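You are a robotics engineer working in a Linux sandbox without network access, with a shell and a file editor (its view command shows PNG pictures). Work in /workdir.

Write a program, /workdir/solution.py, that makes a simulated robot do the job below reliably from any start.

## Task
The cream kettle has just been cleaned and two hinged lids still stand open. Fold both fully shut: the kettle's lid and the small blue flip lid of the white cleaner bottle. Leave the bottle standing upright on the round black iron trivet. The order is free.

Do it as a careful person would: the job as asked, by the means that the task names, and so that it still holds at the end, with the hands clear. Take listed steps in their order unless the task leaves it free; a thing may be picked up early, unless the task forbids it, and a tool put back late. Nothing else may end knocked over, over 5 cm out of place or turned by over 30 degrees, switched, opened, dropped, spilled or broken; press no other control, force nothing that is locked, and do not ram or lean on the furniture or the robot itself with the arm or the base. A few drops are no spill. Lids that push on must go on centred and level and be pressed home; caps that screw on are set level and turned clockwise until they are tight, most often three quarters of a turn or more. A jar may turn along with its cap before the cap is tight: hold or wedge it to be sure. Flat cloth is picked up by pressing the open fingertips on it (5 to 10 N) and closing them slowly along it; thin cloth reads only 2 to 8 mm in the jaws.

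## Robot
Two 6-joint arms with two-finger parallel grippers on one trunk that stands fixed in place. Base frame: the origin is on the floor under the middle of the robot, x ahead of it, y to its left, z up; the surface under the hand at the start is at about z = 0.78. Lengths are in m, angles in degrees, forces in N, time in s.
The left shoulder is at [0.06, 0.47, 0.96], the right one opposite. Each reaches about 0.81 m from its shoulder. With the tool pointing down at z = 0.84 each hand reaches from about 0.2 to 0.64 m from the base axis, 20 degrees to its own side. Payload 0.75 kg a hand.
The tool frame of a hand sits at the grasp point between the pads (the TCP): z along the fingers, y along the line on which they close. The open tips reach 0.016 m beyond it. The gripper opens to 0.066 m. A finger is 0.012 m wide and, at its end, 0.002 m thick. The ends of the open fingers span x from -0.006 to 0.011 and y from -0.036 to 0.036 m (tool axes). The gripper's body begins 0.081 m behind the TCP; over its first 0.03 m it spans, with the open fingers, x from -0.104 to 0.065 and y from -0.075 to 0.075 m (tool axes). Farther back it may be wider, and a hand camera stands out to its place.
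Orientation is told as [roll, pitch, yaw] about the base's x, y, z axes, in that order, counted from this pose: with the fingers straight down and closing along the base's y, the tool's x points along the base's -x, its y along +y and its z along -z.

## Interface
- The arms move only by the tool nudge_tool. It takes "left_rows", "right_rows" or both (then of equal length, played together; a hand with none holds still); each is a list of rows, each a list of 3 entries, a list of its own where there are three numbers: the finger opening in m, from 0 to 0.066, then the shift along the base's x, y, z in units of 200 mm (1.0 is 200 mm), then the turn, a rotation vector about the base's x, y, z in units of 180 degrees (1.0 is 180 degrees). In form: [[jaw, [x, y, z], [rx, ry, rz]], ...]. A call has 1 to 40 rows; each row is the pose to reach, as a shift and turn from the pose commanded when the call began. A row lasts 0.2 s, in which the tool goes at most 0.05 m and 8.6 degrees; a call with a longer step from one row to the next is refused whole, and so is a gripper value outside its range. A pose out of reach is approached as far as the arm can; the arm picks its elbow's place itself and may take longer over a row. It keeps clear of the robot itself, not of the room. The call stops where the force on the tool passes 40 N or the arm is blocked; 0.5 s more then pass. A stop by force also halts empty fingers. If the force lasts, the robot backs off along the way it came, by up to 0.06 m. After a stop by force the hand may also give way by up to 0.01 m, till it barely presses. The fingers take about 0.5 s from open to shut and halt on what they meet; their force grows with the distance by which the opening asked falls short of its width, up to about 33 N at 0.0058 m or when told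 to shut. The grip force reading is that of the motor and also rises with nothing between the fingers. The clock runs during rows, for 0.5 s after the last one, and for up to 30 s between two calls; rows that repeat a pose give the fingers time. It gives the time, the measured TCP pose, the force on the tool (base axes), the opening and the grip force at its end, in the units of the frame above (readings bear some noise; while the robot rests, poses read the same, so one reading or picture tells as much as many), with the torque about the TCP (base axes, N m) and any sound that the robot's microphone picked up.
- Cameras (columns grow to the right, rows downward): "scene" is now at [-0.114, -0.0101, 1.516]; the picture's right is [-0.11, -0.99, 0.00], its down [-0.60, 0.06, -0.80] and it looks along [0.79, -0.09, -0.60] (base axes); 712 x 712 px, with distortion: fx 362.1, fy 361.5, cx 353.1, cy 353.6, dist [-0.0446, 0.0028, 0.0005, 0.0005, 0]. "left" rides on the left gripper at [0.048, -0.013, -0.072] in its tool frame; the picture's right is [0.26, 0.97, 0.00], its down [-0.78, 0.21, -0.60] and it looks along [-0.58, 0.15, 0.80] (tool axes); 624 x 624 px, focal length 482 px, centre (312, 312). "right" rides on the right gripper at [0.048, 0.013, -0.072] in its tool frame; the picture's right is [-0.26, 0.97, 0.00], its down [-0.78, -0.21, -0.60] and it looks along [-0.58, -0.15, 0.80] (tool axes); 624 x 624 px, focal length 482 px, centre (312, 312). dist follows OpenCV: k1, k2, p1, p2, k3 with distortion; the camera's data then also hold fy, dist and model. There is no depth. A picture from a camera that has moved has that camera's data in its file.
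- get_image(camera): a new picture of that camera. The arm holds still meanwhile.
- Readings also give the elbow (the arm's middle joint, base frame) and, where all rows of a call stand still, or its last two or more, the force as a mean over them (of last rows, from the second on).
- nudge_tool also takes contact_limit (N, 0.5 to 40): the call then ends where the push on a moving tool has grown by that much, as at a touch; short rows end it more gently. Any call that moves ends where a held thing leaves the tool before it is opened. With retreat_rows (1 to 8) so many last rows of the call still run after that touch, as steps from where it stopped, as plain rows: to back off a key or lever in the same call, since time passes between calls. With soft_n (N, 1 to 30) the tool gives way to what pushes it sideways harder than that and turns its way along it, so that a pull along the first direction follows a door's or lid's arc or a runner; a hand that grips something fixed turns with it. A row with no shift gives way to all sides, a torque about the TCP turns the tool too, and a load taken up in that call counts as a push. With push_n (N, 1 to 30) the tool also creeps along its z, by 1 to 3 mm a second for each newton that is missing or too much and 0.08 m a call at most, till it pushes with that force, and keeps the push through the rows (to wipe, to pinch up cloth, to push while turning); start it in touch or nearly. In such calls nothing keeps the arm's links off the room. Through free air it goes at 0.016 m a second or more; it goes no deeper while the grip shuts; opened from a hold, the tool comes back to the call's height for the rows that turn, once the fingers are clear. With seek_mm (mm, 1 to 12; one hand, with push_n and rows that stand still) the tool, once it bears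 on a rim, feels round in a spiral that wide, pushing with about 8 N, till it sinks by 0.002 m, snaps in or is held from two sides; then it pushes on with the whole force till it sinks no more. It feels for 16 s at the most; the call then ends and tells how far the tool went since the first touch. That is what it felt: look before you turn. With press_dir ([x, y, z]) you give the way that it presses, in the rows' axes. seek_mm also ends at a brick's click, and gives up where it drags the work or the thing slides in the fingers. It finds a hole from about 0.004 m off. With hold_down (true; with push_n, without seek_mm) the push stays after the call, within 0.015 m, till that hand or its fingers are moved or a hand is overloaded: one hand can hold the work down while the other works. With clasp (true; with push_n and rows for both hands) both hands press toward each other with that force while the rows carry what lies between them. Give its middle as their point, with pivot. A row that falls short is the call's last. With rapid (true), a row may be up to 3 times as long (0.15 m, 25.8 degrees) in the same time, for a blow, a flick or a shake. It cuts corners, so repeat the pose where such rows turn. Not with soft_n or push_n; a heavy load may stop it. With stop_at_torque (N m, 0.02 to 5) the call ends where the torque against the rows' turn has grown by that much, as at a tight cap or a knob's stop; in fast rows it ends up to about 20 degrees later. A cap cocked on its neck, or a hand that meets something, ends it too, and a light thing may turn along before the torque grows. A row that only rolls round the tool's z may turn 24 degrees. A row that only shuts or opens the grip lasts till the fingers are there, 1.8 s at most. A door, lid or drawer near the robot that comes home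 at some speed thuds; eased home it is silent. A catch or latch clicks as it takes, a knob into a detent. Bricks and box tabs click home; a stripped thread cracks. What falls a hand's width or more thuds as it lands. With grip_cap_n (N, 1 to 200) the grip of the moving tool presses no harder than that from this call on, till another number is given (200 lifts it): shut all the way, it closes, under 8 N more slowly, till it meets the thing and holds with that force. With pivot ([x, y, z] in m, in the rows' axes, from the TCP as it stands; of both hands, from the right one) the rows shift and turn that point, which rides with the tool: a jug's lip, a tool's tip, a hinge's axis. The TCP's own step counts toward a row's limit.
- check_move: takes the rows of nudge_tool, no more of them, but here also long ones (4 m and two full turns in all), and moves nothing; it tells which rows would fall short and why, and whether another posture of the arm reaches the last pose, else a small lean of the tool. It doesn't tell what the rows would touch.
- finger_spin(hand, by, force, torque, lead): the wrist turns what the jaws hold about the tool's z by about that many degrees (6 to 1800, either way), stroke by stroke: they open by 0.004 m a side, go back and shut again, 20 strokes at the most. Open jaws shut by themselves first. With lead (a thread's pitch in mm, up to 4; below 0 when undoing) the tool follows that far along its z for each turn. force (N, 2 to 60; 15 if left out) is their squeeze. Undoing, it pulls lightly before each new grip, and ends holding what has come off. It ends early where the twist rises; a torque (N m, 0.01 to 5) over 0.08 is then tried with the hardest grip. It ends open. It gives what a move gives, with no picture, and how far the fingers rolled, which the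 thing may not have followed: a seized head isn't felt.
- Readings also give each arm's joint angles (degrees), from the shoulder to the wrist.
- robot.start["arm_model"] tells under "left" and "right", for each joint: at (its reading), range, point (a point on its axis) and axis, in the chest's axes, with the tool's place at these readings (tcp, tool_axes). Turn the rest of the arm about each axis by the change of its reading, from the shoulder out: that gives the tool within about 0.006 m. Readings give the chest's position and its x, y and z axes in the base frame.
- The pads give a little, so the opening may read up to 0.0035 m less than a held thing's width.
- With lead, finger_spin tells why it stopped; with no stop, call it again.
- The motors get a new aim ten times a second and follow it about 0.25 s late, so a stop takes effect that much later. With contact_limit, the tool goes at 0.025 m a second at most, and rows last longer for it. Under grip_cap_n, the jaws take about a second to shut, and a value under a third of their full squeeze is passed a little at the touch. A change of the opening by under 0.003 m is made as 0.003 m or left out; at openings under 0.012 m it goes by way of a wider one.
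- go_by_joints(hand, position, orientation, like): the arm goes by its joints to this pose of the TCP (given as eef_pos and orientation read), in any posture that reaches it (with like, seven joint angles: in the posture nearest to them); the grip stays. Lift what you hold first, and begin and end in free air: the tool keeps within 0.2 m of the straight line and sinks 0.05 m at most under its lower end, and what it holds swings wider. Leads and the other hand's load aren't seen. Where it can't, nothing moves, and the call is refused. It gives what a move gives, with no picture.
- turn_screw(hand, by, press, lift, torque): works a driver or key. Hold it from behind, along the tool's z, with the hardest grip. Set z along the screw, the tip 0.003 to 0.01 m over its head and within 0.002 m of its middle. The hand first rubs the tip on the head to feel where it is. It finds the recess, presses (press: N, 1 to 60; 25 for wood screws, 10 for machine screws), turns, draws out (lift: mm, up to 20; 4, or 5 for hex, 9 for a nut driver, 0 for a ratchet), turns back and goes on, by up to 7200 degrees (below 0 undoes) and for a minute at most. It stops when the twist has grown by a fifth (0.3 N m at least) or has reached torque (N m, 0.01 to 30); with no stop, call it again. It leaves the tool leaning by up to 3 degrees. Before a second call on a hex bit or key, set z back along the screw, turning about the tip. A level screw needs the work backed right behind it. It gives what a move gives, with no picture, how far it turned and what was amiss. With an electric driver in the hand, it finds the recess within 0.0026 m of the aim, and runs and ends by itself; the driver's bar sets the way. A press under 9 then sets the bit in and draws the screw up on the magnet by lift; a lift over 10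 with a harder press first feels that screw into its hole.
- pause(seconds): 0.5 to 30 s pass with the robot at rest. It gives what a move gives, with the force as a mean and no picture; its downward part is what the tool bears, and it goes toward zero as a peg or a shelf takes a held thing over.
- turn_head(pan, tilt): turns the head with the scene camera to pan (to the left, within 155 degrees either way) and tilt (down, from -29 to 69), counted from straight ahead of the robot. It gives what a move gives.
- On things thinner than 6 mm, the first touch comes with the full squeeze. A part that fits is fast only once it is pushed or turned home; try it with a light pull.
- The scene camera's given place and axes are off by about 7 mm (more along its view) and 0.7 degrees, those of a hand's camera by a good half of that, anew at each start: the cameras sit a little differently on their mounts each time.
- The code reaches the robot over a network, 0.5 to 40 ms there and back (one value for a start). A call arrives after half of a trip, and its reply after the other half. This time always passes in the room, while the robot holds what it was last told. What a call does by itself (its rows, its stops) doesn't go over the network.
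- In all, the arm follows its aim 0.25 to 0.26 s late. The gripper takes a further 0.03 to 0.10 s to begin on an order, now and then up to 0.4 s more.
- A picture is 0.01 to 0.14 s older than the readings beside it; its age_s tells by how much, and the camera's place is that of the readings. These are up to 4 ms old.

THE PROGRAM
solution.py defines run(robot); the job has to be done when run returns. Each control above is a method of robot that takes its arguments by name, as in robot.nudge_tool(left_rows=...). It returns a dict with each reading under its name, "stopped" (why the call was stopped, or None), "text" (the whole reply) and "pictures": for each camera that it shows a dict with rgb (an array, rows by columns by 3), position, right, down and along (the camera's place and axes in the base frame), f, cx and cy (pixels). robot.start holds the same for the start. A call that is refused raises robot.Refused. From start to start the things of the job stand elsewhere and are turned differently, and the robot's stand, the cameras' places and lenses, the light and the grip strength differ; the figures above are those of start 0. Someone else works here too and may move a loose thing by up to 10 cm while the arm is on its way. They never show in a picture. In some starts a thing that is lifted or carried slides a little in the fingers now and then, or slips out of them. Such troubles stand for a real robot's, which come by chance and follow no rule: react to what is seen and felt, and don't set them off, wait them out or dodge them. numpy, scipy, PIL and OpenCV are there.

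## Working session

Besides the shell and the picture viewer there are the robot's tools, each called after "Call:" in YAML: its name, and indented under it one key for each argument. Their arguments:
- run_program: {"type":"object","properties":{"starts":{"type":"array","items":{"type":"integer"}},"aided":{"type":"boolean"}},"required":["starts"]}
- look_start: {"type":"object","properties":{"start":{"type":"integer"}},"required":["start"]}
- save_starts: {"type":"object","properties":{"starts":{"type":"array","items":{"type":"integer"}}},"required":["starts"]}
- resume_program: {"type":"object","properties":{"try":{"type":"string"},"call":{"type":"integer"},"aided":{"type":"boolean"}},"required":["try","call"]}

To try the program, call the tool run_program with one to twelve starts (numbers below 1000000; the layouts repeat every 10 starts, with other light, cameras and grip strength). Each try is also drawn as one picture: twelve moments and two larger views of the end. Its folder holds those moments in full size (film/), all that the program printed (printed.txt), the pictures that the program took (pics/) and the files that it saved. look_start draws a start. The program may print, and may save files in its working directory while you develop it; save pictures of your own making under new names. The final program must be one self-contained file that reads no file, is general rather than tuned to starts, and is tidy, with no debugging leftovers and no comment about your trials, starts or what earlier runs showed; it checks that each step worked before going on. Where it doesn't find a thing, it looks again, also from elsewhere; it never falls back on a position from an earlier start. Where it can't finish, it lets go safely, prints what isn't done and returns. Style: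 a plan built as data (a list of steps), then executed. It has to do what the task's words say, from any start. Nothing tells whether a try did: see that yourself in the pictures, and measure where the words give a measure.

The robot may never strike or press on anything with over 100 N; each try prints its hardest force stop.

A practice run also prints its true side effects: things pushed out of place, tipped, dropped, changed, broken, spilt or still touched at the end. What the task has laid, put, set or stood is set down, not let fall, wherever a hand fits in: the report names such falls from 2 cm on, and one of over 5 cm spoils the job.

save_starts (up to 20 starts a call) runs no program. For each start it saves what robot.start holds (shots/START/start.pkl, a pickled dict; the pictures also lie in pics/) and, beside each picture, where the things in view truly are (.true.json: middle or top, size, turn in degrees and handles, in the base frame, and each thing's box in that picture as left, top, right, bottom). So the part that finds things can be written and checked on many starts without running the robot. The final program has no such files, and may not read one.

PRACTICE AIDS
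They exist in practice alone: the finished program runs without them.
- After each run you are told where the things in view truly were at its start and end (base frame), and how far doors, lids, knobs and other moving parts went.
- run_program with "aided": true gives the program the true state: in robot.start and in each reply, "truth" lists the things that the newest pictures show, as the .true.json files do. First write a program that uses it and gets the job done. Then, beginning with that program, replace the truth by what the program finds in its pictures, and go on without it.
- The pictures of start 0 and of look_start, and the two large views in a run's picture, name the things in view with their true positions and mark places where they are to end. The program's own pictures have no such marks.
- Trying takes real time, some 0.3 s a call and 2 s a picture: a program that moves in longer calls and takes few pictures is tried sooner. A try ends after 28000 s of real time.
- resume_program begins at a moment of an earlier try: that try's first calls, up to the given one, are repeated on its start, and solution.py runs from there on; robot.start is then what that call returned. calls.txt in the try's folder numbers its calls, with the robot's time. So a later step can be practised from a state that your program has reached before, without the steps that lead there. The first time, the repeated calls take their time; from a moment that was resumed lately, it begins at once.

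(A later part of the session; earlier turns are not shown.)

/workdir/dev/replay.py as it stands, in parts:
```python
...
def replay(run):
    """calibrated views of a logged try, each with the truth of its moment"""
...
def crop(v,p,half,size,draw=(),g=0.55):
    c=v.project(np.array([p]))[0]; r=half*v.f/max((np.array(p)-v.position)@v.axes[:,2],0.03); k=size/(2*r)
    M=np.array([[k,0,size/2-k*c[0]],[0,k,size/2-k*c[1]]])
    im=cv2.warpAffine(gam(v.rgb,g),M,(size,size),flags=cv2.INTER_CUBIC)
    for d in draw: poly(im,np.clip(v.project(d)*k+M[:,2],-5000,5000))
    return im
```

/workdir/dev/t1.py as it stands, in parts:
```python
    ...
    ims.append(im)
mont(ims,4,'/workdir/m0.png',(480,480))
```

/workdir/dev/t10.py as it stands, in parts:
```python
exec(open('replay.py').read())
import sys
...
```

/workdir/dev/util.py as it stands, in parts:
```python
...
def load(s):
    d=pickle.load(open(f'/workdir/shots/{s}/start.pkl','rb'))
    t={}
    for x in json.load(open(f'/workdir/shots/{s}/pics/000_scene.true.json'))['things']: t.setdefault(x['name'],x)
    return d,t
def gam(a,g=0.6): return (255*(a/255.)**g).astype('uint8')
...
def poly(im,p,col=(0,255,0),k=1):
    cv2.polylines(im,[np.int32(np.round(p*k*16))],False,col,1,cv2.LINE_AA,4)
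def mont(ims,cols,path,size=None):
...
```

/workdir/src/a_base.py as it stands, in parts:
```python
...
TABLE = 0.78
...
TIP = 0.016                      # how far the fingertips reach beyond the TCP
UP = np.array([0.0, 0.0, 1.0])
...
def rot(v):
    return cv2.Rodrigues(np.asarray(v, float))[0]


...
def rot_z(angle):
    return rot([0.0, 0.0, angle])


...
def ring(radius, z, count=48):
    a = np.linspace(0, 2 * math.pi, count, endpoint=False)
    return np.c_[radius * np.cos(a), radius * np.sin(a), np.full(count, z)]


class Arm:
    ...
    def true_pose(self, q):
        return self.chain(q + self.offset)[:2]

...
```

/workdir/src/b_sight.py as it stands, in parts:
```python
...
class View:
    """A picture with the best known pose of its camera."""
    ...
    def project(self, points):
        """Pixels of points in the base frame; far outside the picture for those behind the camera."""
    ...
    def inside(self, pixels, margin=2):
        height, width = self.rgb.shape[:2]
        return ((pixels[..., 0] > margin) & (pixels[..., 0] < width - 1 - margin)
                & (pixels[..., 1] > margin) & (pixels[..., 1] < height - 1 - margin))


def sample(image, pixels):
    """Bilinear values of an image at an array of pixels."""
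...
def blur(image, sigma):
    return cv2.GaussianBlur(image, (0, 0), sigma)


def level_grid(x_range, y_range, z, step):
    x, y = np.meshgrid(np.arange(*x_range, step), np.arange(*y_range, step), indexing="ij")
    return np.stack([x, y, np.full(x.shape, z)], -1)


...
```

Call:
run_program:
  starts: [5,8,4]
  aided: true

```text
start 5: the program ran to its end; ended at 51 s after 43 calls; force stops 0; side effects: none; picture: runs/009_start5/film.png
truly, at the start (base frame, m): kettle lid middle [0.471, 0.177, 1.036], turned to 82.0 degrees (shut 0.0, open 82.0); cream cleaner flip lid middle [0.488, -0.168, 1.002], turned to 120.0 degrees (shut 0.0, open 150.0); cream cleaner middle [0.475, -0.137, 0.883], turned -157.0 degrees; trivet top [0.47, 0.02, 0.798], turned -90.0 degrees; wooden spatula middle [0.33, 0.65, 0.786], turned -90.0 degrees; trivet middle [0.47, 0.02, 0.789], turned -90.0 degrees
truly, at the end (base frame, m): kettle lid middle [0.471, 0.177, 1.036], turned to 82.0 degrees (shut 0.0, open 82.0); cream cleaner flip lid middle [0.475, -0.136, 0.99], turned to -0.0 degrees (shut 0.0, open 150.0); cream cleaner middle [0.475, -0.137, 0.883], turned -157.0 degrees; trivet top [0.47, 0.02, 0.798], turned -90.0 degrees; trivet middle [0.47, 0.02, 0.789], turned -90.0 degrees; hob power key middle [0.648, 0.025, 0.84], slid to -0.0 (shut 0.0, open 0.002); hob plus key middle [0.648, 0.057, 0.84], slid to -0.0 (shut 0.0, open 0.002); hob minus key middle [0.648, 0.088, 0.84], slid to -0.0 (shut 0.0, open 0.002); turner middle [0.33, -0.4, 0.79], turned -90.0 degrees; kettle middle [0.47, 0.198, 0.878], turned -90.0 degrees; kettle switch middle [0.373, 0.174, 0.802], turned to 0.0 degrees (shut 0.0, open 14.0); stone pestle middle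 [0.836, -0.086, 0.801], turned -134.0 degrees; steel spoon middle [0.826, 0.052, 0.887], turned 90.0 degrees; wooden spatula middle [0.33, 0.65, 0.786], turned -90.0 degrees
truly, parts that move: kettle lid turns from 0 (shut) to 82 (open) degrees: 82 at the start, 82 to 82 on the way, 82 at the end; cream cleaner flip lid turns from 0 (shut) to 150 (open) degrees: 120 at the start, -0 to 120 on the way, -0 at the end; hob power key slides from 0 (shut) to 2 (open) mm: -0 at the start, -0 to -0 on the way, -0 at the end; hob plus key slides from 0 (shut) to 2 (open) mm: -0 at the start, -0 to -0 on the way, -0 at the end; hob minus key slides from 0 (shut) to 2 (open) mm: -0 at the start, -0 to -0 on the way, -0 at the end; kettle switch turns from 0 (shut) to 14 (open) degrees: 0 at the start, 0 to 0 on the way, 0 at the end
stroke cost 3 slope 3 [ 28.  42.  26.  10. 111. -84.] [ 28.  35.  53.   9.  91. -88.] [ 35.  35.  50.   9.  90. -88.]
1 tip -0.0371 -0.0026 err 1.0 0.7 9.9 sh 33.4 
1 tip -0.0378 -0.0106 err 0.3 0.2 1.9 sh 33.4 
1 tip -0.0378 -0.0132 err 0.3 0.1 -0.7 sh 33.4 
2 tip -0.0334 0.0034 err -0.6 0.8 2.7 sh 33.3 (0, 120.0)
3 tip -0.0262 0.0170 err -0.4 0.6 4.5 sh 33.3 (0, 120.0)
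4 tip -0.0185 0.0224 err -0.9 0.3 -0.4 sh 33.3 (0, 119.6)
5 tip -0.0092 0.0343 err -0.7 0.6 3.3 sh 33.3 (0, 108.0)
6 tip 0.0000 0.0358 err -0.3 -2.4 3.8 sh 33.3 (0, 93.4)
7 tip 0.0068 0.0320 err -1.8 -0.3 1.2 sh 33.3 (0, 80.3)
8 tip 0.0157 0.0277 err -0.6 -0.3 0.1 sh 33.4 (0, 60.5)
9 tip 0.0213 0.0200 err -0.7 -0.0 -2.0 sh 33.4 (0, 34.6)
10 tip 0.0242 0.0180 err -0.3 -0.2 0.5 sh 33.4 (0, 25.5)
11 tip 0.0260 0.0132 err 0.3 0.4 -0.4 sh 33.4 (0, 8.8)
   [39 nudge_tool] heard: click
12 tip 0.0263 0.0117 err 0.3 -0.0 7.7 sh 32.8 (0, -0.0)

start 8: the program ran to its end; ended at 49 s after 43 calls; force stops 0; side effects: none; picture: runs/009_start8/film.png
truly, at the start (base frame, m): kettle lid middle [0.521, 0.177, 1.036], turned to 82.0 degrees (shut 0.0, open 82.0); cream cleaner flip lid middle [0.468, -0.151, 1.002], turned to 120.0 degrees (shut 0.0, open 150.0); cream cleaner middle [0.5, -0.16, 0.883], turned 74.0 degrees; trivet top [0.52, 0.02, 0.798], turned -90.0 degrees; wooden spatula middle [0.38, 0.65, 0.786], turned -90.0 degrees
truly, at the end (base frame, m): kettle lid middle [0.521, 0.177, 1.036], turned to 82.0 degrees (shut 0.0, open 82.0); cream cleaner flip lid middle [0.5, -0.16, 0.99], turned to -0.0 degrees (shut 0.0, open 150.0); cream cleaner middle [0.5, -0.16, 0.883], turned 74.0 degrees; trivet top [0.52, 0.02, 0.798], turned -90.0 degrees; trivet middle [0.52, 0.02, 0.789], turned -90.0 degrees; turner middle [0.38, -0.4, 0.79], turned -90.0 degrees; kettle middle [0.52, 0.198, 0.878], turned -90.0 degrees; kettle switch middle [0.423, 0.174, 0.802], turned to 0.0 degrees (shut 0.0, open 14.0)
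truly, parts that move: kettle lid turns from 0 (shut) to 82 (open) degrees: 82 at the start, 82 to 82 on the way, 82 at the end; cream cleaner flip lid turns from 0 (shut) to 150 (open) degrees: 120 at the start, -0 to 120 on the way, -0 at the end; hob power key slides from 0 (shut) to 2 (open) mm: -0 at the start, -0 to -0 on the way, -0 at the end; hob plus key slides from 0 (shut) to 2 (open) mm: -0 at the start, -0 to -0 on the way, -0 at the end; kettle switch turns from 0 (shut) to 14 (open) degrees: 0 at the start, 0 to 0 on the way, 0 at the end; hob minus key slides from 0 (shut) to 2 (open) mm: -0 at the start, -0 to -0 on the way, -0 at the end
stroke cost 4 slope 3 [ 46.  29.  46. -11. 100.  57.] [ 46.  27.  65. -11.  84.  60.] [ 40.  27.  63. -11.  76.  60.]
1 tip -0.0388 -0.0088 err -0.5 -1.6 3.7 sh 27.3 
1 tip -0.0383 -0.0140 err -0.1 -0.7 -1.4 sh 27.3 
1 tip -0.0381 -0.0113 err 0.1 -0.3 1.2 sh 27.3 
2 tip -0.0334 0.0039 err -0.6 0.6 3.2 sh 27.2 (0, 120.0)
3 tip -0.0277 0.0122 err -1.9 0.1 -0.4 sh 27.2 (0, 115.8)
4 tip -0.0193 0.0244 err -1.7 0.0 1.7 sh 27.1 (0, 103.1)
5 tip -0.0105 0.0322 err -2.0 1.6 1.2 sh 27.1 (0, 92.1)
6 tip -0.0012 0.0329 err -1.5 0.2 0.9 sh 27.1 (0, 76.6)
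7 tip 0.0068 0.0317 err -1.8 0.8 0.9 sh 27.1 (0, 63.7)
8 tip 0.0139 0.0292 err -2.3 -0.6 1.6 sh 27.0 (0, 50.4)
9 tip 0.0208 0.0244 err -1.2 0.5 2.5 sh 27.0 (0, 35.9)
10 tip 0.0230 0.0180 err -1.5 0.7 0.5 sh 27.1 (0, 25.1)
11 tip 0.0244 0.0176 err -1.3 0.5 3.9 sh 27.0 (0, 22.1)
   [39 nudge_tool] heard: click
12 tip 0.0267 0.0094 err 0.7 0.3 5.4 sh 26.9 (0, -0.0)

start 4: the program ran to its end; ended at 53 s after 43 calls; force stops 0; side effects: none; picture: runs/009_start4/film.png
truly, at the start (base frame, m): kettle lid middle [0.521, 0.127, 1.036], turned to 82.0 degrees (shut 0.0, open 82.0); cream cleaner flip lid middle [0.394, -0.186, 1.002], turned to 120.0 degrees (shut 0.0, open 150.0); cream cleaner middle [0.366, -0.204, 0.883], turned -57.0 degrees; trivet top [0.52, -0.03, 0.798], turned -90.0 degrees; wooden spatula middle [0.38, 0.6, 0.786], turned -90.0 degrees
truly, at the end (base frame, m): kettle lid middle [0.521, 0.127, 1.036], turned to 82.0 degrees (shut 0.0, open 82.0); cream cleaner flip lid middle [0.366, -0.204, 0.99], turned to -0.0 degrees (shut 0.0, open 150.0); cream cleaner middle [0.366, -0.204, 0.883], turned -57.0 degrees; trivet top [0.52, -0.03, 0.798], turned -90.0 degrees; trivet middle [0.52, -0.03, 0.789], turned -90.0 degrees; turner middle [0.38, -0.45, 0.79], turned -90.0 degrees; kettle switch middle [0.423, 0.124, 0.802], turned to 0.0 degrees (shut 0.0, open 14.0); hob power key middle [0.698, -0.025, 0.84], slid to -0.0 (shut 0.0, open 0.002); kettle middle [0.52, 0.148, 0.878], turned -90.0 degrees; wooden spatula middle [0.38, 0.6, 0.786], turned -90.0 degrees; hob plus key middle [0.698, 0.007, 0.84], slid to -0.0 (shut 0.0, open 0.002)
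truly, parts that move: kettle lid turns from 0 (shut) to 82 (open) degrees: 82 at the start, 82 to 82 on the way, 82 at the end; cream cleaner flip lid turns from 0 (shut) to 150 (open) degrees: 120 at the start, -0 to 120 on the way, -0 at the end; hob power key slides from 0 (shut) to 2 (open) mm: -0 at the start, -0 to -0 on the way, -0 at the end; kettle switch turns from 0 (shut) to 14 (open) degrees: 0 at the start, 0 to 0 on the way, 0 at the end; hob plus key slides from 0 (shut) to 2 (open) mm: -0 at the start, -0 to -0 on the way, -0 at the end; hob minus key slides from 0 (shut) to 2 (open) mm: -0 at the start, -0 to -0 on the way, -0 at the end
stroke cost 9 slope 3 [  39.   34.   38.    0.  117. -159.] [  39.   31.   59.    0.  100. -159.] [  40.   31.   61.    0.  117. -159.]
1 tip -0.0382 -0.0104 err -0.2 -0.0 2.2 sh 31.1 
1 tip -0.0386 -0.0123 err -0.5 0.3 0.3 sh 31.0 
1 tip -0.0381 -0.0127 err -0.1 -0.5 -0.2 sh 31.0 
2 tip -0.0314 -0.0003 err 1.3 0.4 -1.0 sh 31.0 (0, 120.0)
3 tip -0.0248 0.0090 err 0.9 0.7 -3.5 sh 31.0 (0, 117.8)
4 tip -0.0166 0.0228 err 1.0 0.6 0.0 sh 30.9 (0, 105.0)
5 tip -0.0075 0.0316 err 1.0 -0.5 0.6 sh 30.9 (0, 92.5)
6 tip 0.0007 0.0315 err 0.4 -0.2 -0.5 sh 30.9 (0, 78.0)
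7 tip 0.0091 0.0309 err 0.5 0.1 0.1 sh 30.9 (0, 62.5)
8 tip 0.0168 0.0269 err 0.5 -0.4 -0.7 sh 30.9 (0, 46.2)
9 tip 0.0234 0.0221 err 1.4 0.5 0.2 sh 30.9 (0, 30.1)
10 tip 0.0240 0.0177 err -0.5 -0.2 0.3 sh 30.9 (0, 17.2)
   [37 nudge_tool] heard: click
11 tip 0.0256 0.0139 err -0.1 -0.4 0.3 sh 30.9 (0, -0.0)
12 tip 0.0260 0.0137 err 0.0 0.3 9.7 sh 29.7 (0, -0.0)
```

```bash
cd /workdir/dev; cat > t12.py <<'E'
exec(open('replay.py').read())
ims=[]
for run in ('009_start5','009_start8','009_start4'):
    L,V,arms=replay(run)
    H=[v for v in V if v.camera=='right']
    for v in (H[1],H[2],H[4],H[5]):
        b=v.truth['cream cleaner']; foot=np.array(b['centre'])-UP*0.103; R=rot_z(math.radians(b['yaw']))
        a=math.radians(v.truth['cream cleaner flip lid']['now'])
        lid=lambda t:(ring(0.02,t)+[0,-0.02,0])@rot([-a,0,0]).T+[0,0.02,0.207]
        D=[foot+p@R.T for p in (ring(.02,.205),ring(.02,.191),lid(0),lid(0.008))]
        ims.append(crop(v,foot+UP*0.205,0.06,400,D)); print(run,v.links,(v.slack[:3]*1e3).round(1),np.degrees(v.slack[3:]).round(2),np.degrees(v.q).round())
mont(ims,4,'/workdir/m0.png')
E
python t12.py
```

```text
009_start5 errors [0. 0. 0. 0. 0. 0.] [0. 0. 0.] [ 0.  -0.  -0.5  1.2  1.8  3. ] [ 2.   3.4 -7.3]
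009_start5 750 [-0.2  0.4 -0. ] [-0.09  0.04  0.06] [ 40.  -0.  77.  -1.  58. 158.]
009_start5 1156 [-0.1 -0.6  0.4] [ 0.03 -0.03  0.13] [ 50. -14.  99.  -0.  28. 156.]
009_start5 815 [-0.2 -0.  -0.4] [-0.05  0.03 -0.03] [ 28.  42.  26.  10. 111. -84.]
009_start5 669 [ 0.2 -0.4 -0.1] [ 0.04 -0.02  0.03] [ 35.  33.  43.   9.  95. -88.]
009_start8 errors [0. 0. 0. 0. 0. 0.] [0. 0. 0.] [-0.9 -0.2  0.3  1.6  1.5  1.5] [-3.5 -1.1  6.8]
009_start8 750 [ 0.1 -0.4 -0.6] [-0.08  0.01  0.02] [ 40.  -3.  75.  -2.  60. 159.]
009_start8 1050 [0.2 0.4 0.6] [ 0.04 -0.01  0.09] [ 50. -16.  98.  -1.  31. 158.]
009_start8 514 [-0.2 -0.4 -0.1] [ 0.02  0.   -0.01] [ 46.  29.  47. -11.  99.  57.]
009_start8 31 [-0.5  0.1  0.8] [-0.01 -0.   -0.03] [ 40.  27.  53. -11.  84.  60.]
009_start4 errors [0. 0. 0. 0. 0. 0.] [0. 0. 0.] [-0.5 -0.4  0.7  1.4 -0.5  0.3] [-1.4  0.2 -3.8]
009_start4 653 [-0.1 -0.2 -0.2] [-0.02  0.02  0.02] [ 38.  -2.  76.  -1.  60. 159.]
009_start4 1150 [-0.1 -0.3  0.4] [-0.01 -0.02  0.02] [ 50. -15.  99.  -1.  31. 159.]
009_start4 235 [0.1 0.2 0.2] [ 0.02  0.   -0.03] [  39.   35.   37.    1.  119. -159.]
009_start4 0 [0. 0. 0.] [0. 0. 0.] [  41.   30.   51.    0.  125. -159.]
```

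View /workdir/m0.png

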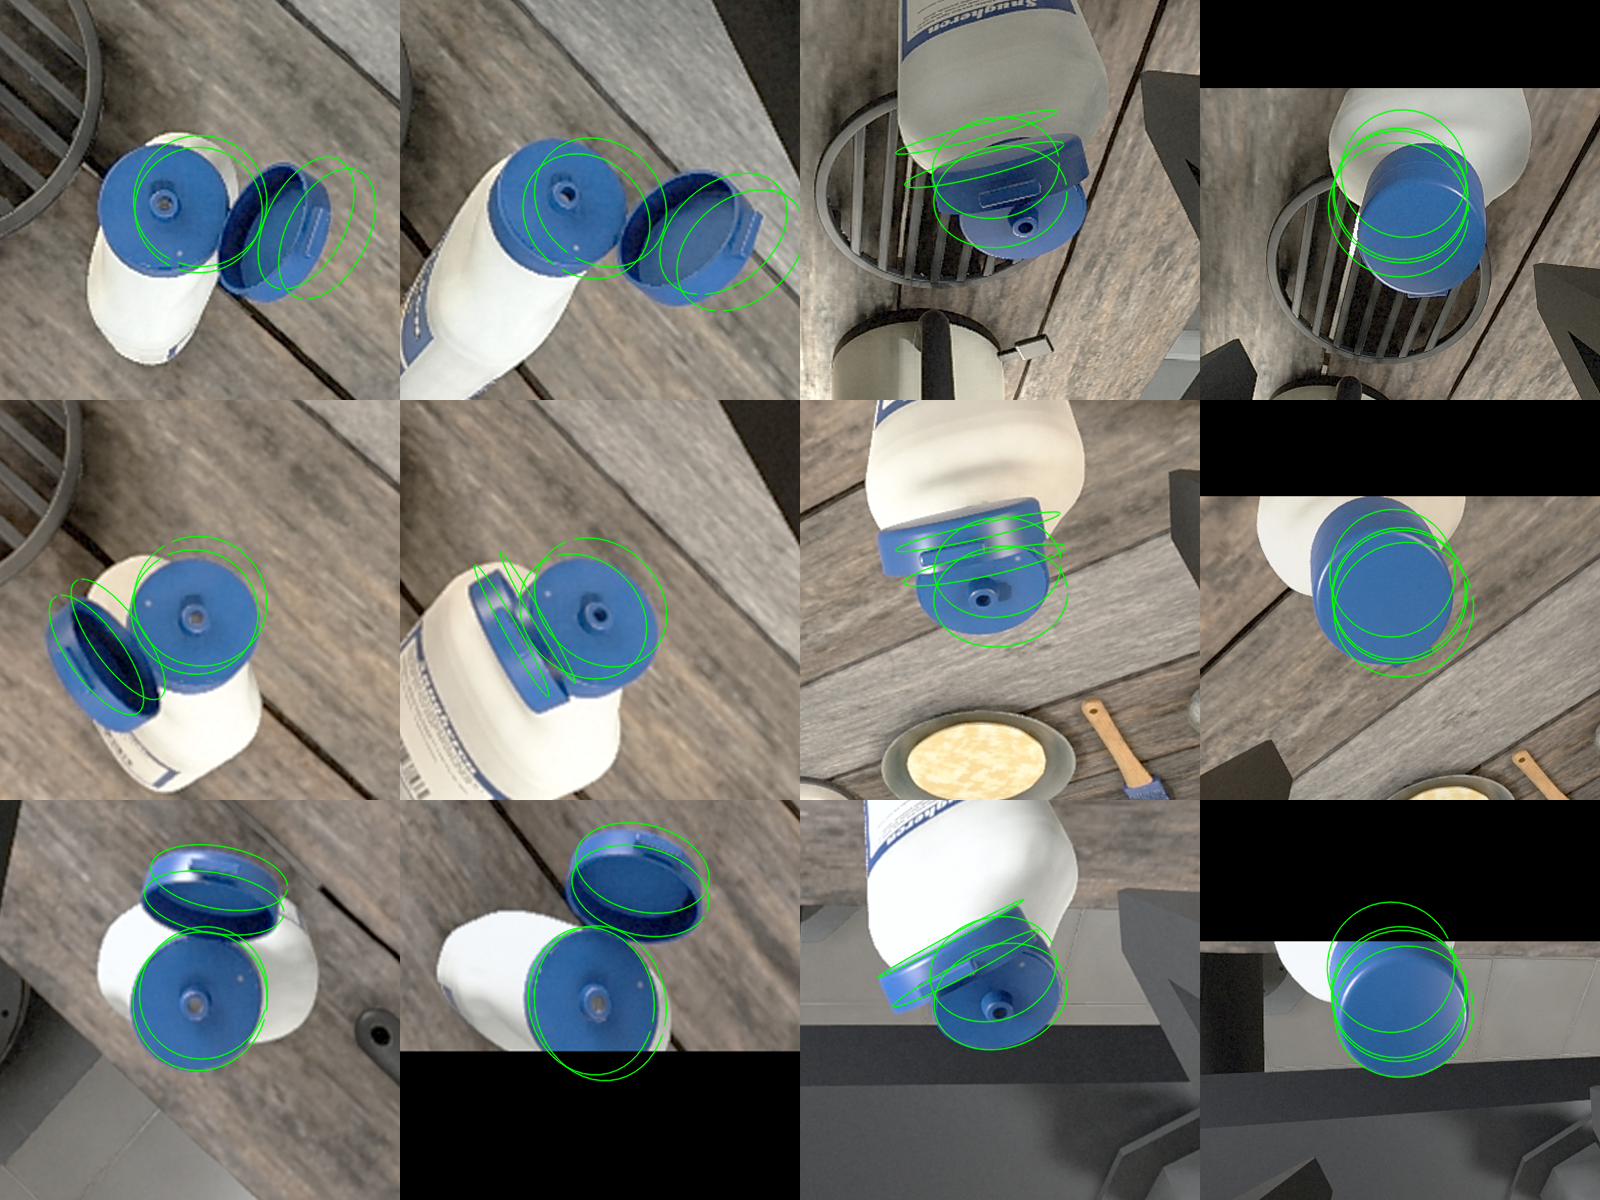

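```bash
cd /workdir/dev; cat > t13.py <<'E'
exec(open('replay.py').read())
L,V,arms=replay(sys.argv[1])
print([(i,v.camera,v.links) for i,v in enumerate(V)])
idx=[int(a) for a in sys.argv[2].split(',')]
mont([V[i].rgb for i in idx],4,'/workdir/m0.png',(480,480))
E
python t13.py 006_start2 0,1,2,3,4,5,6,7,8,10,11,12
```

```text
006_start2 errors [-0.  -0.3  0.4  0.1 -1.9  1.1] [0.2 1.9 4.3] [-0.5  0.1 -0.5  1.2 -0.3  4.2] [-4.3 -0.6  5. ]
[(0, 'scene', 2723), (1, 'right', 938), (2, 'right', 856), (3, 'right', 1577), (4, 'right', 767), (5, 'left', 801), (6, 'left', 614), (7, 'left', 1050), (8, 'left', 594), (9, 'scene', 1330), (10, 'left', 213), (11, 'left', 517), (12, 'left', 534), (13, 'scene', 1253), (14, 'right', 300), (15, 'scene', 1142), (16, 'scene', 1457), (17, 'right', 182), (18, 'right', 573), (19, 'right', 72), (20, 'right', 38), (21, 'right', 34), (22, 'scene', 1165), (23, 'right', 32), (24, 'scene', 1315), (25, 'scene', 1160), (26, 'right', 0), (27, 'scene', 1012), (28, 'right', 559), (29, 'scene', 750)]
```

View /workdir/m0.png

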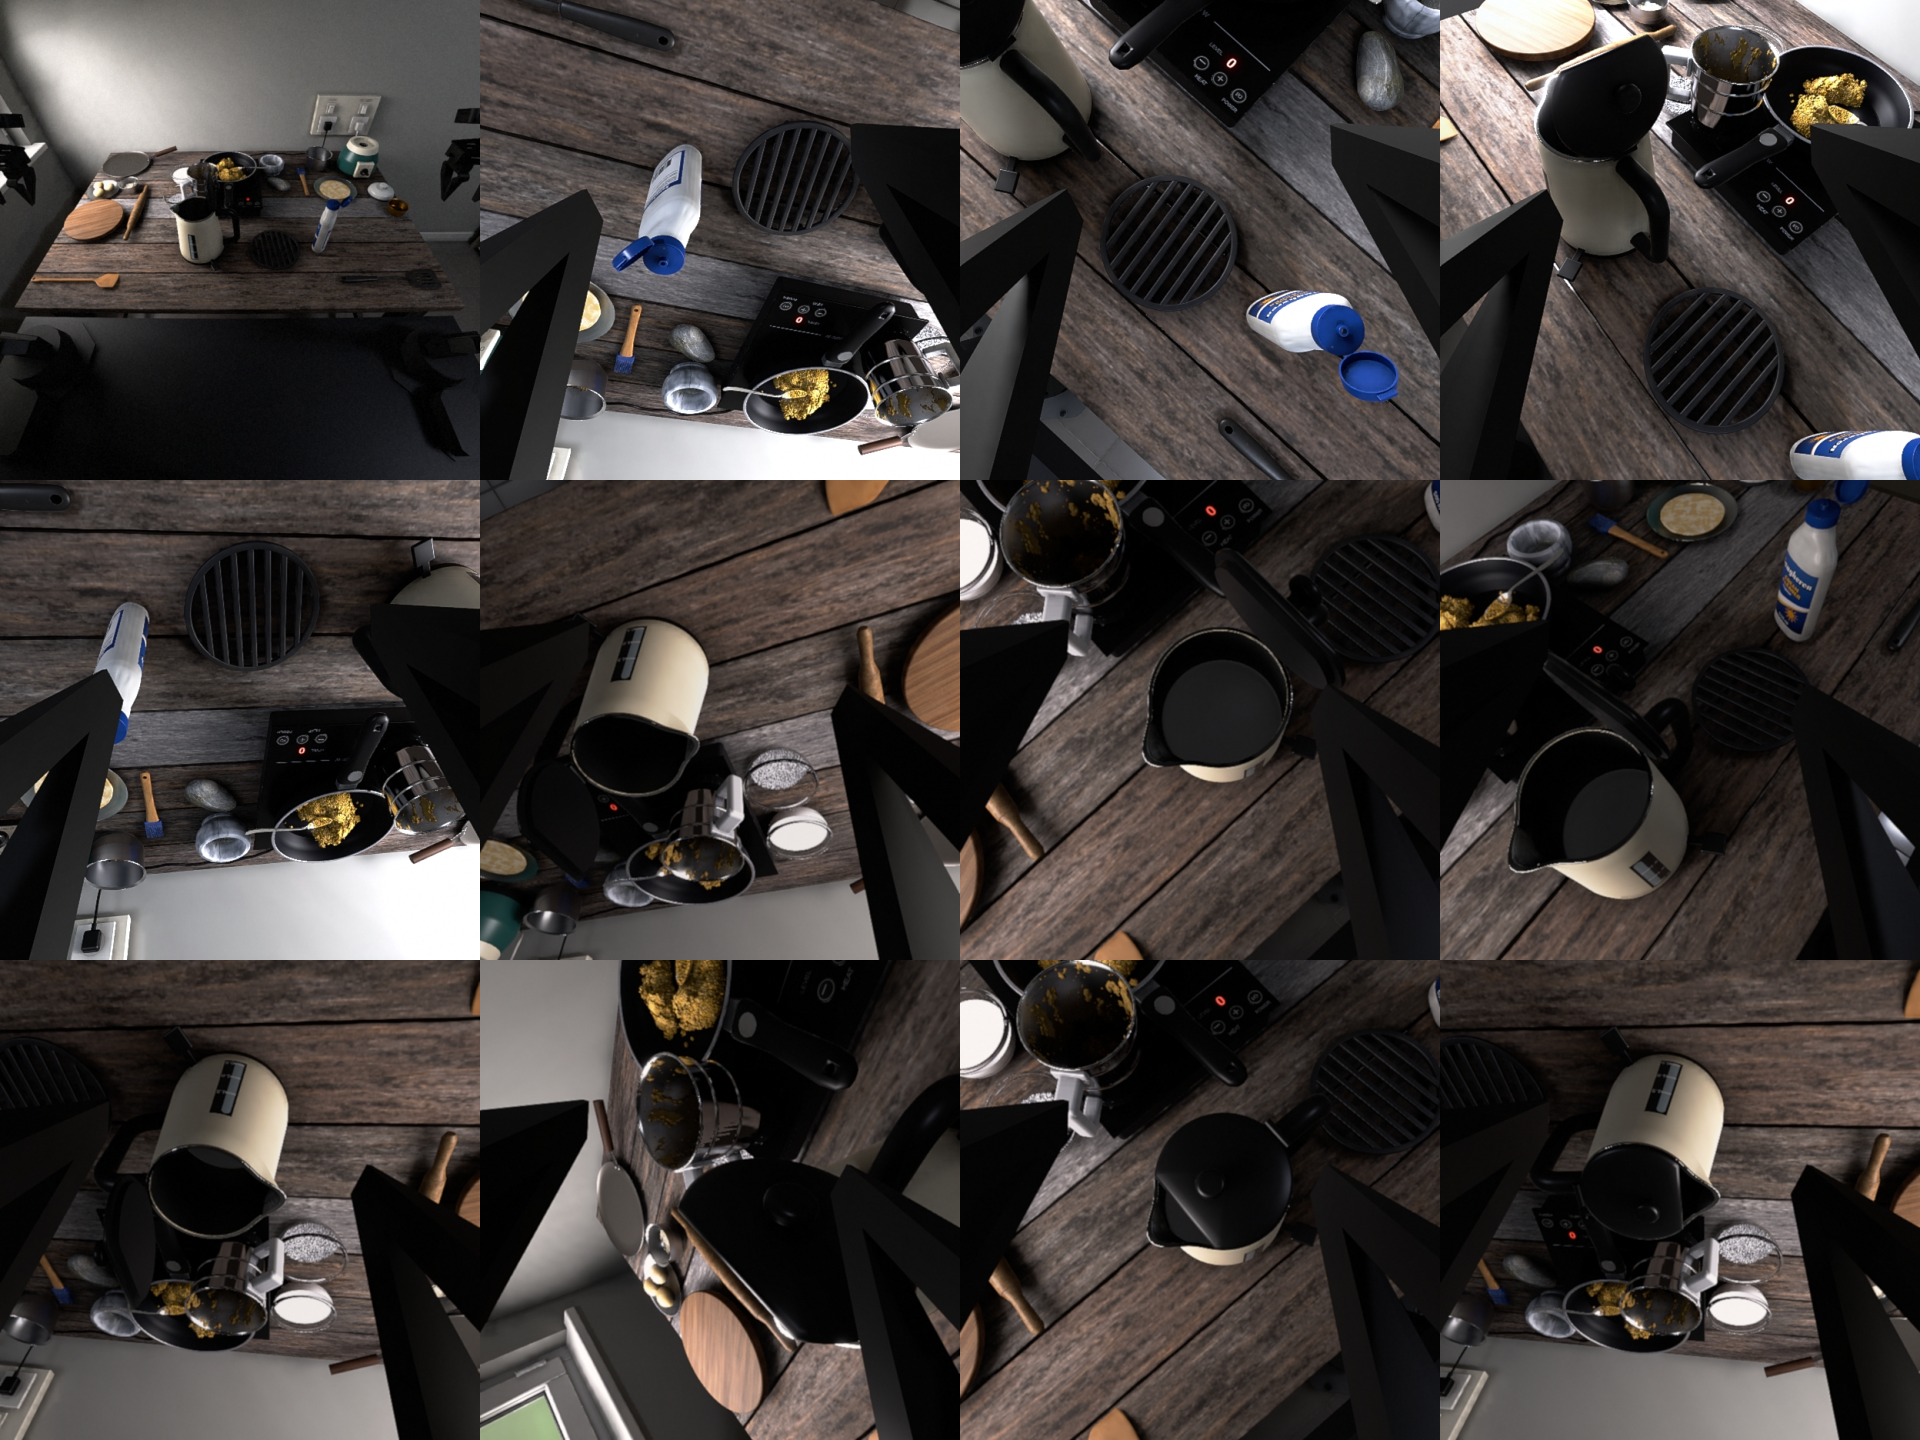

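```bash
cd /workdir/dev; cat > t14.py <<'E'
exec(open('replay.py').read())
ims=[]
for s in range(20):
    d=pickle.load(open(f'/workdir/shots/{s}/start.pkl','rb')); v=View('scene',d['pictures']['scene'])
    im=crop(v,np.array([0.5,0,0.88]),0.36,400,g=1.0)[70:330]; ims.append(im)
mont(ims,4,'/workdir/m0.png')
E
python t14.py
```

```text
(no output)
```

View /workdir/m0.png

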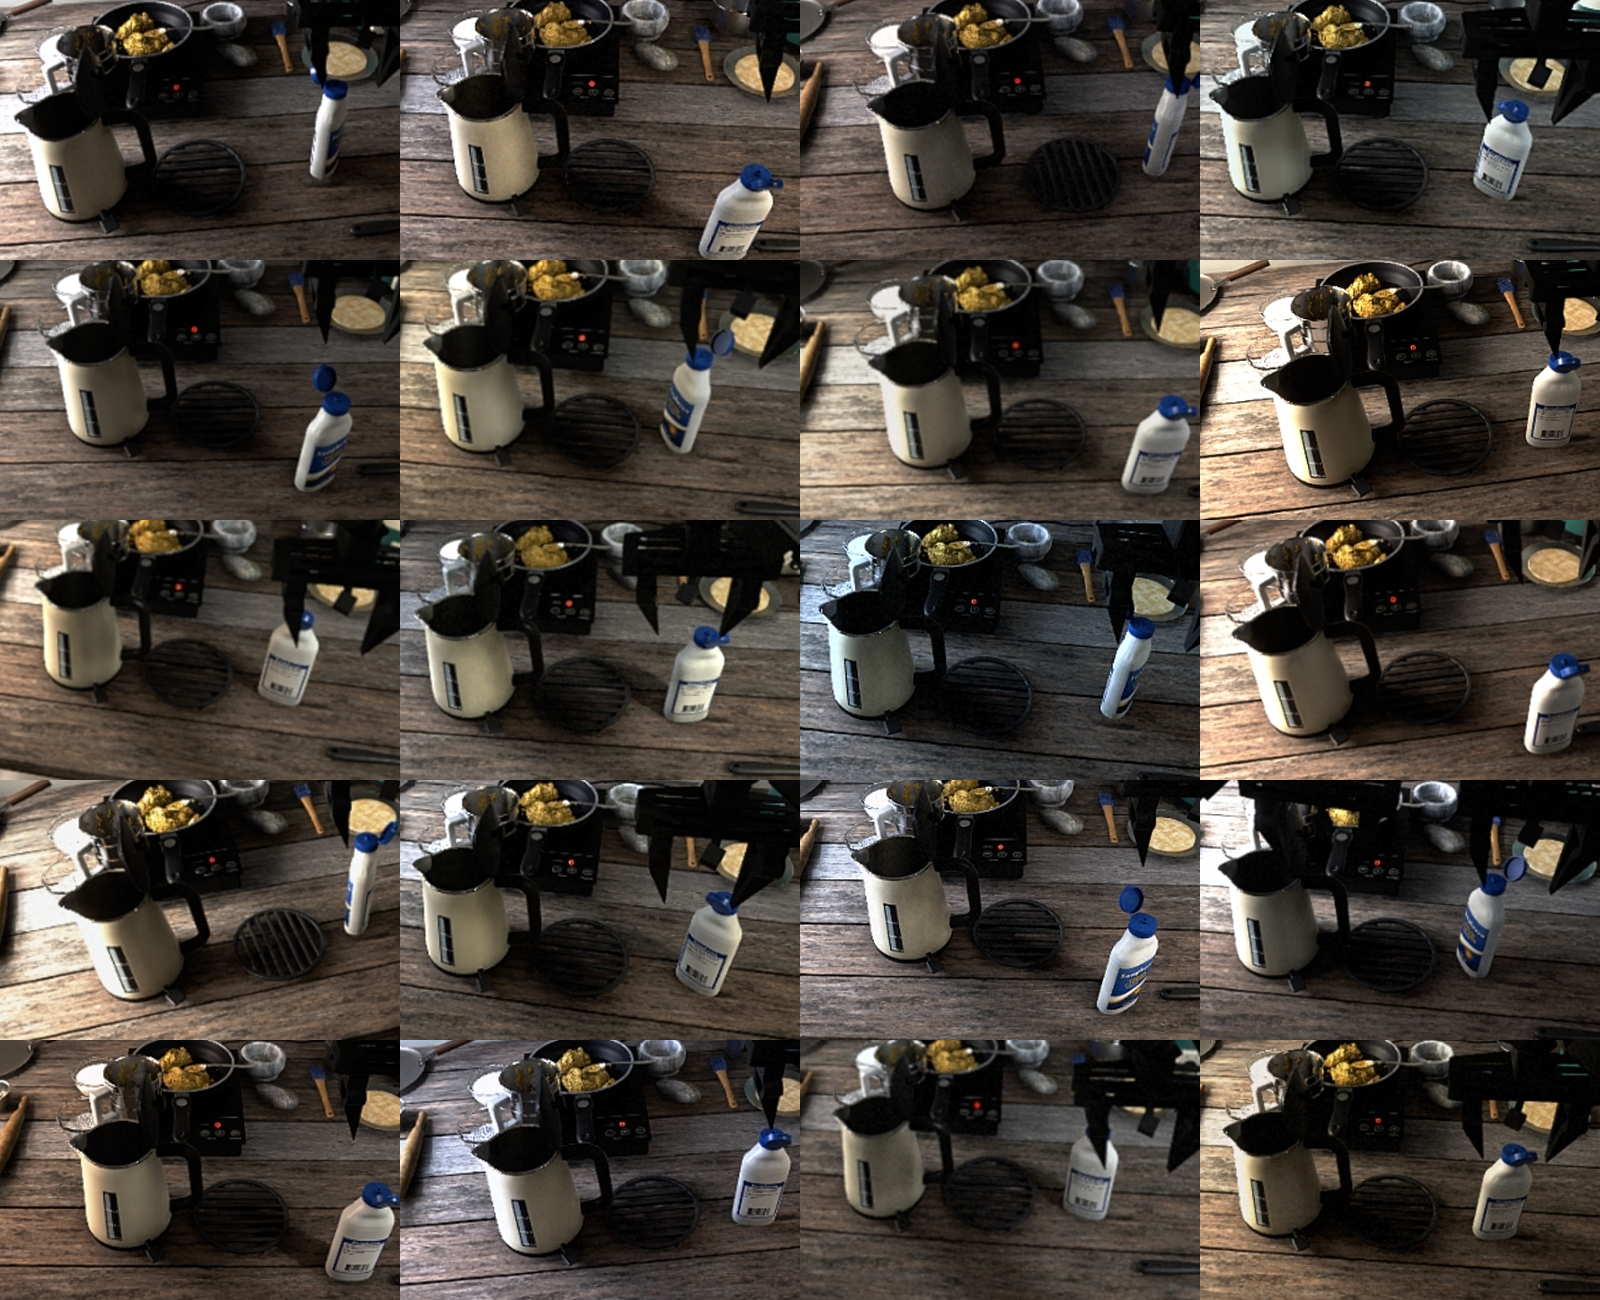

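```bash
cd /workdir/dev; cat > t15.py <<'E'
exec(open('replay.py').read())
def finger(opening,side):
    P=[]
    for z in np.linspace(TIP+0.001,-0.055,8):
        d=TIP-z
        for x in (-0.008-0.25*d,0.012+0.58*d):
            for y in (opening/2-0.002,opening/2+0.005+0.45*d): P.append([x,side*y,z])
    return np.array(P)
ims=[]
for run,idx in (('006_start2',(0,2,3,6,21)),('006_start5',(0,2,3,6,14)),):
  L,V,arms=replay(run)
  for i in idx:
    v=V[i]; log=np.log(blur(v.rgb.astype(np.float32),0.7)+6)
    px=v.project(level_grid((0.28,0.62),(-0.45,0.45),TABLE,0.01)); ok=v.inside(px)
    hid=np.zeros(v.rgb.shape[:2],np.uint8); im=gam(v.rgb)
    if v.camera!='scene':
        tcp,R=arms[v.camera].true_pose(v.q)
        for s in (1,-1):
            h=cv2.convexHull(v.project(tcp+finger(v.opening,s)@R.T).astype(np.float32))[:,0]; cv2.fillConvexPoly(hid,h.astype(np.int32),1); poly(im,np.r_[h,h[:1]])
    ok&=sample(hid,px)==0
    if ok.sum()>100: m=np.median(sample(log,px[ok]),0)
    print(run,i,v.camera,ok.sum(),np.exp(m)-6)
    log-=m; f=lambda a:np.clip(128+a*80,0,255).astype(np.uint8)
    ims+=[im,f(log[...,2]-log[...,0]-0.75),f(log.mean(2))]
mont(ims,6,'/workdir/m0.png',(330,330))
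E
python t15.py
```

```text
006_start2 0 scene 3060 [55.7171 48.0395 43.781 ]
006_start2 2 right 779 [80.3664 72.1849 69.6355]
006_start2 3 right 969 [67.9208 61.2333 57.4237]
006_start2 6 left 1897 [38.0115 31.9578 31.2757]
006_start2 21 right 0 [38.0115 31.9578 31.2757]
006_start5 0 scene 3060 [74.4258 65.7887 55.9096]
006_start5 2 right 862 [91.2832 80.6094 69.7455]
006_start5 3 right 1002 [85.7292 74.9674 62.4759]
006_start5 6 left 368 [104.5119  89.2535  71.9606]
006_start5 14 right 842 [116.0044 108.552   93.5979]
```

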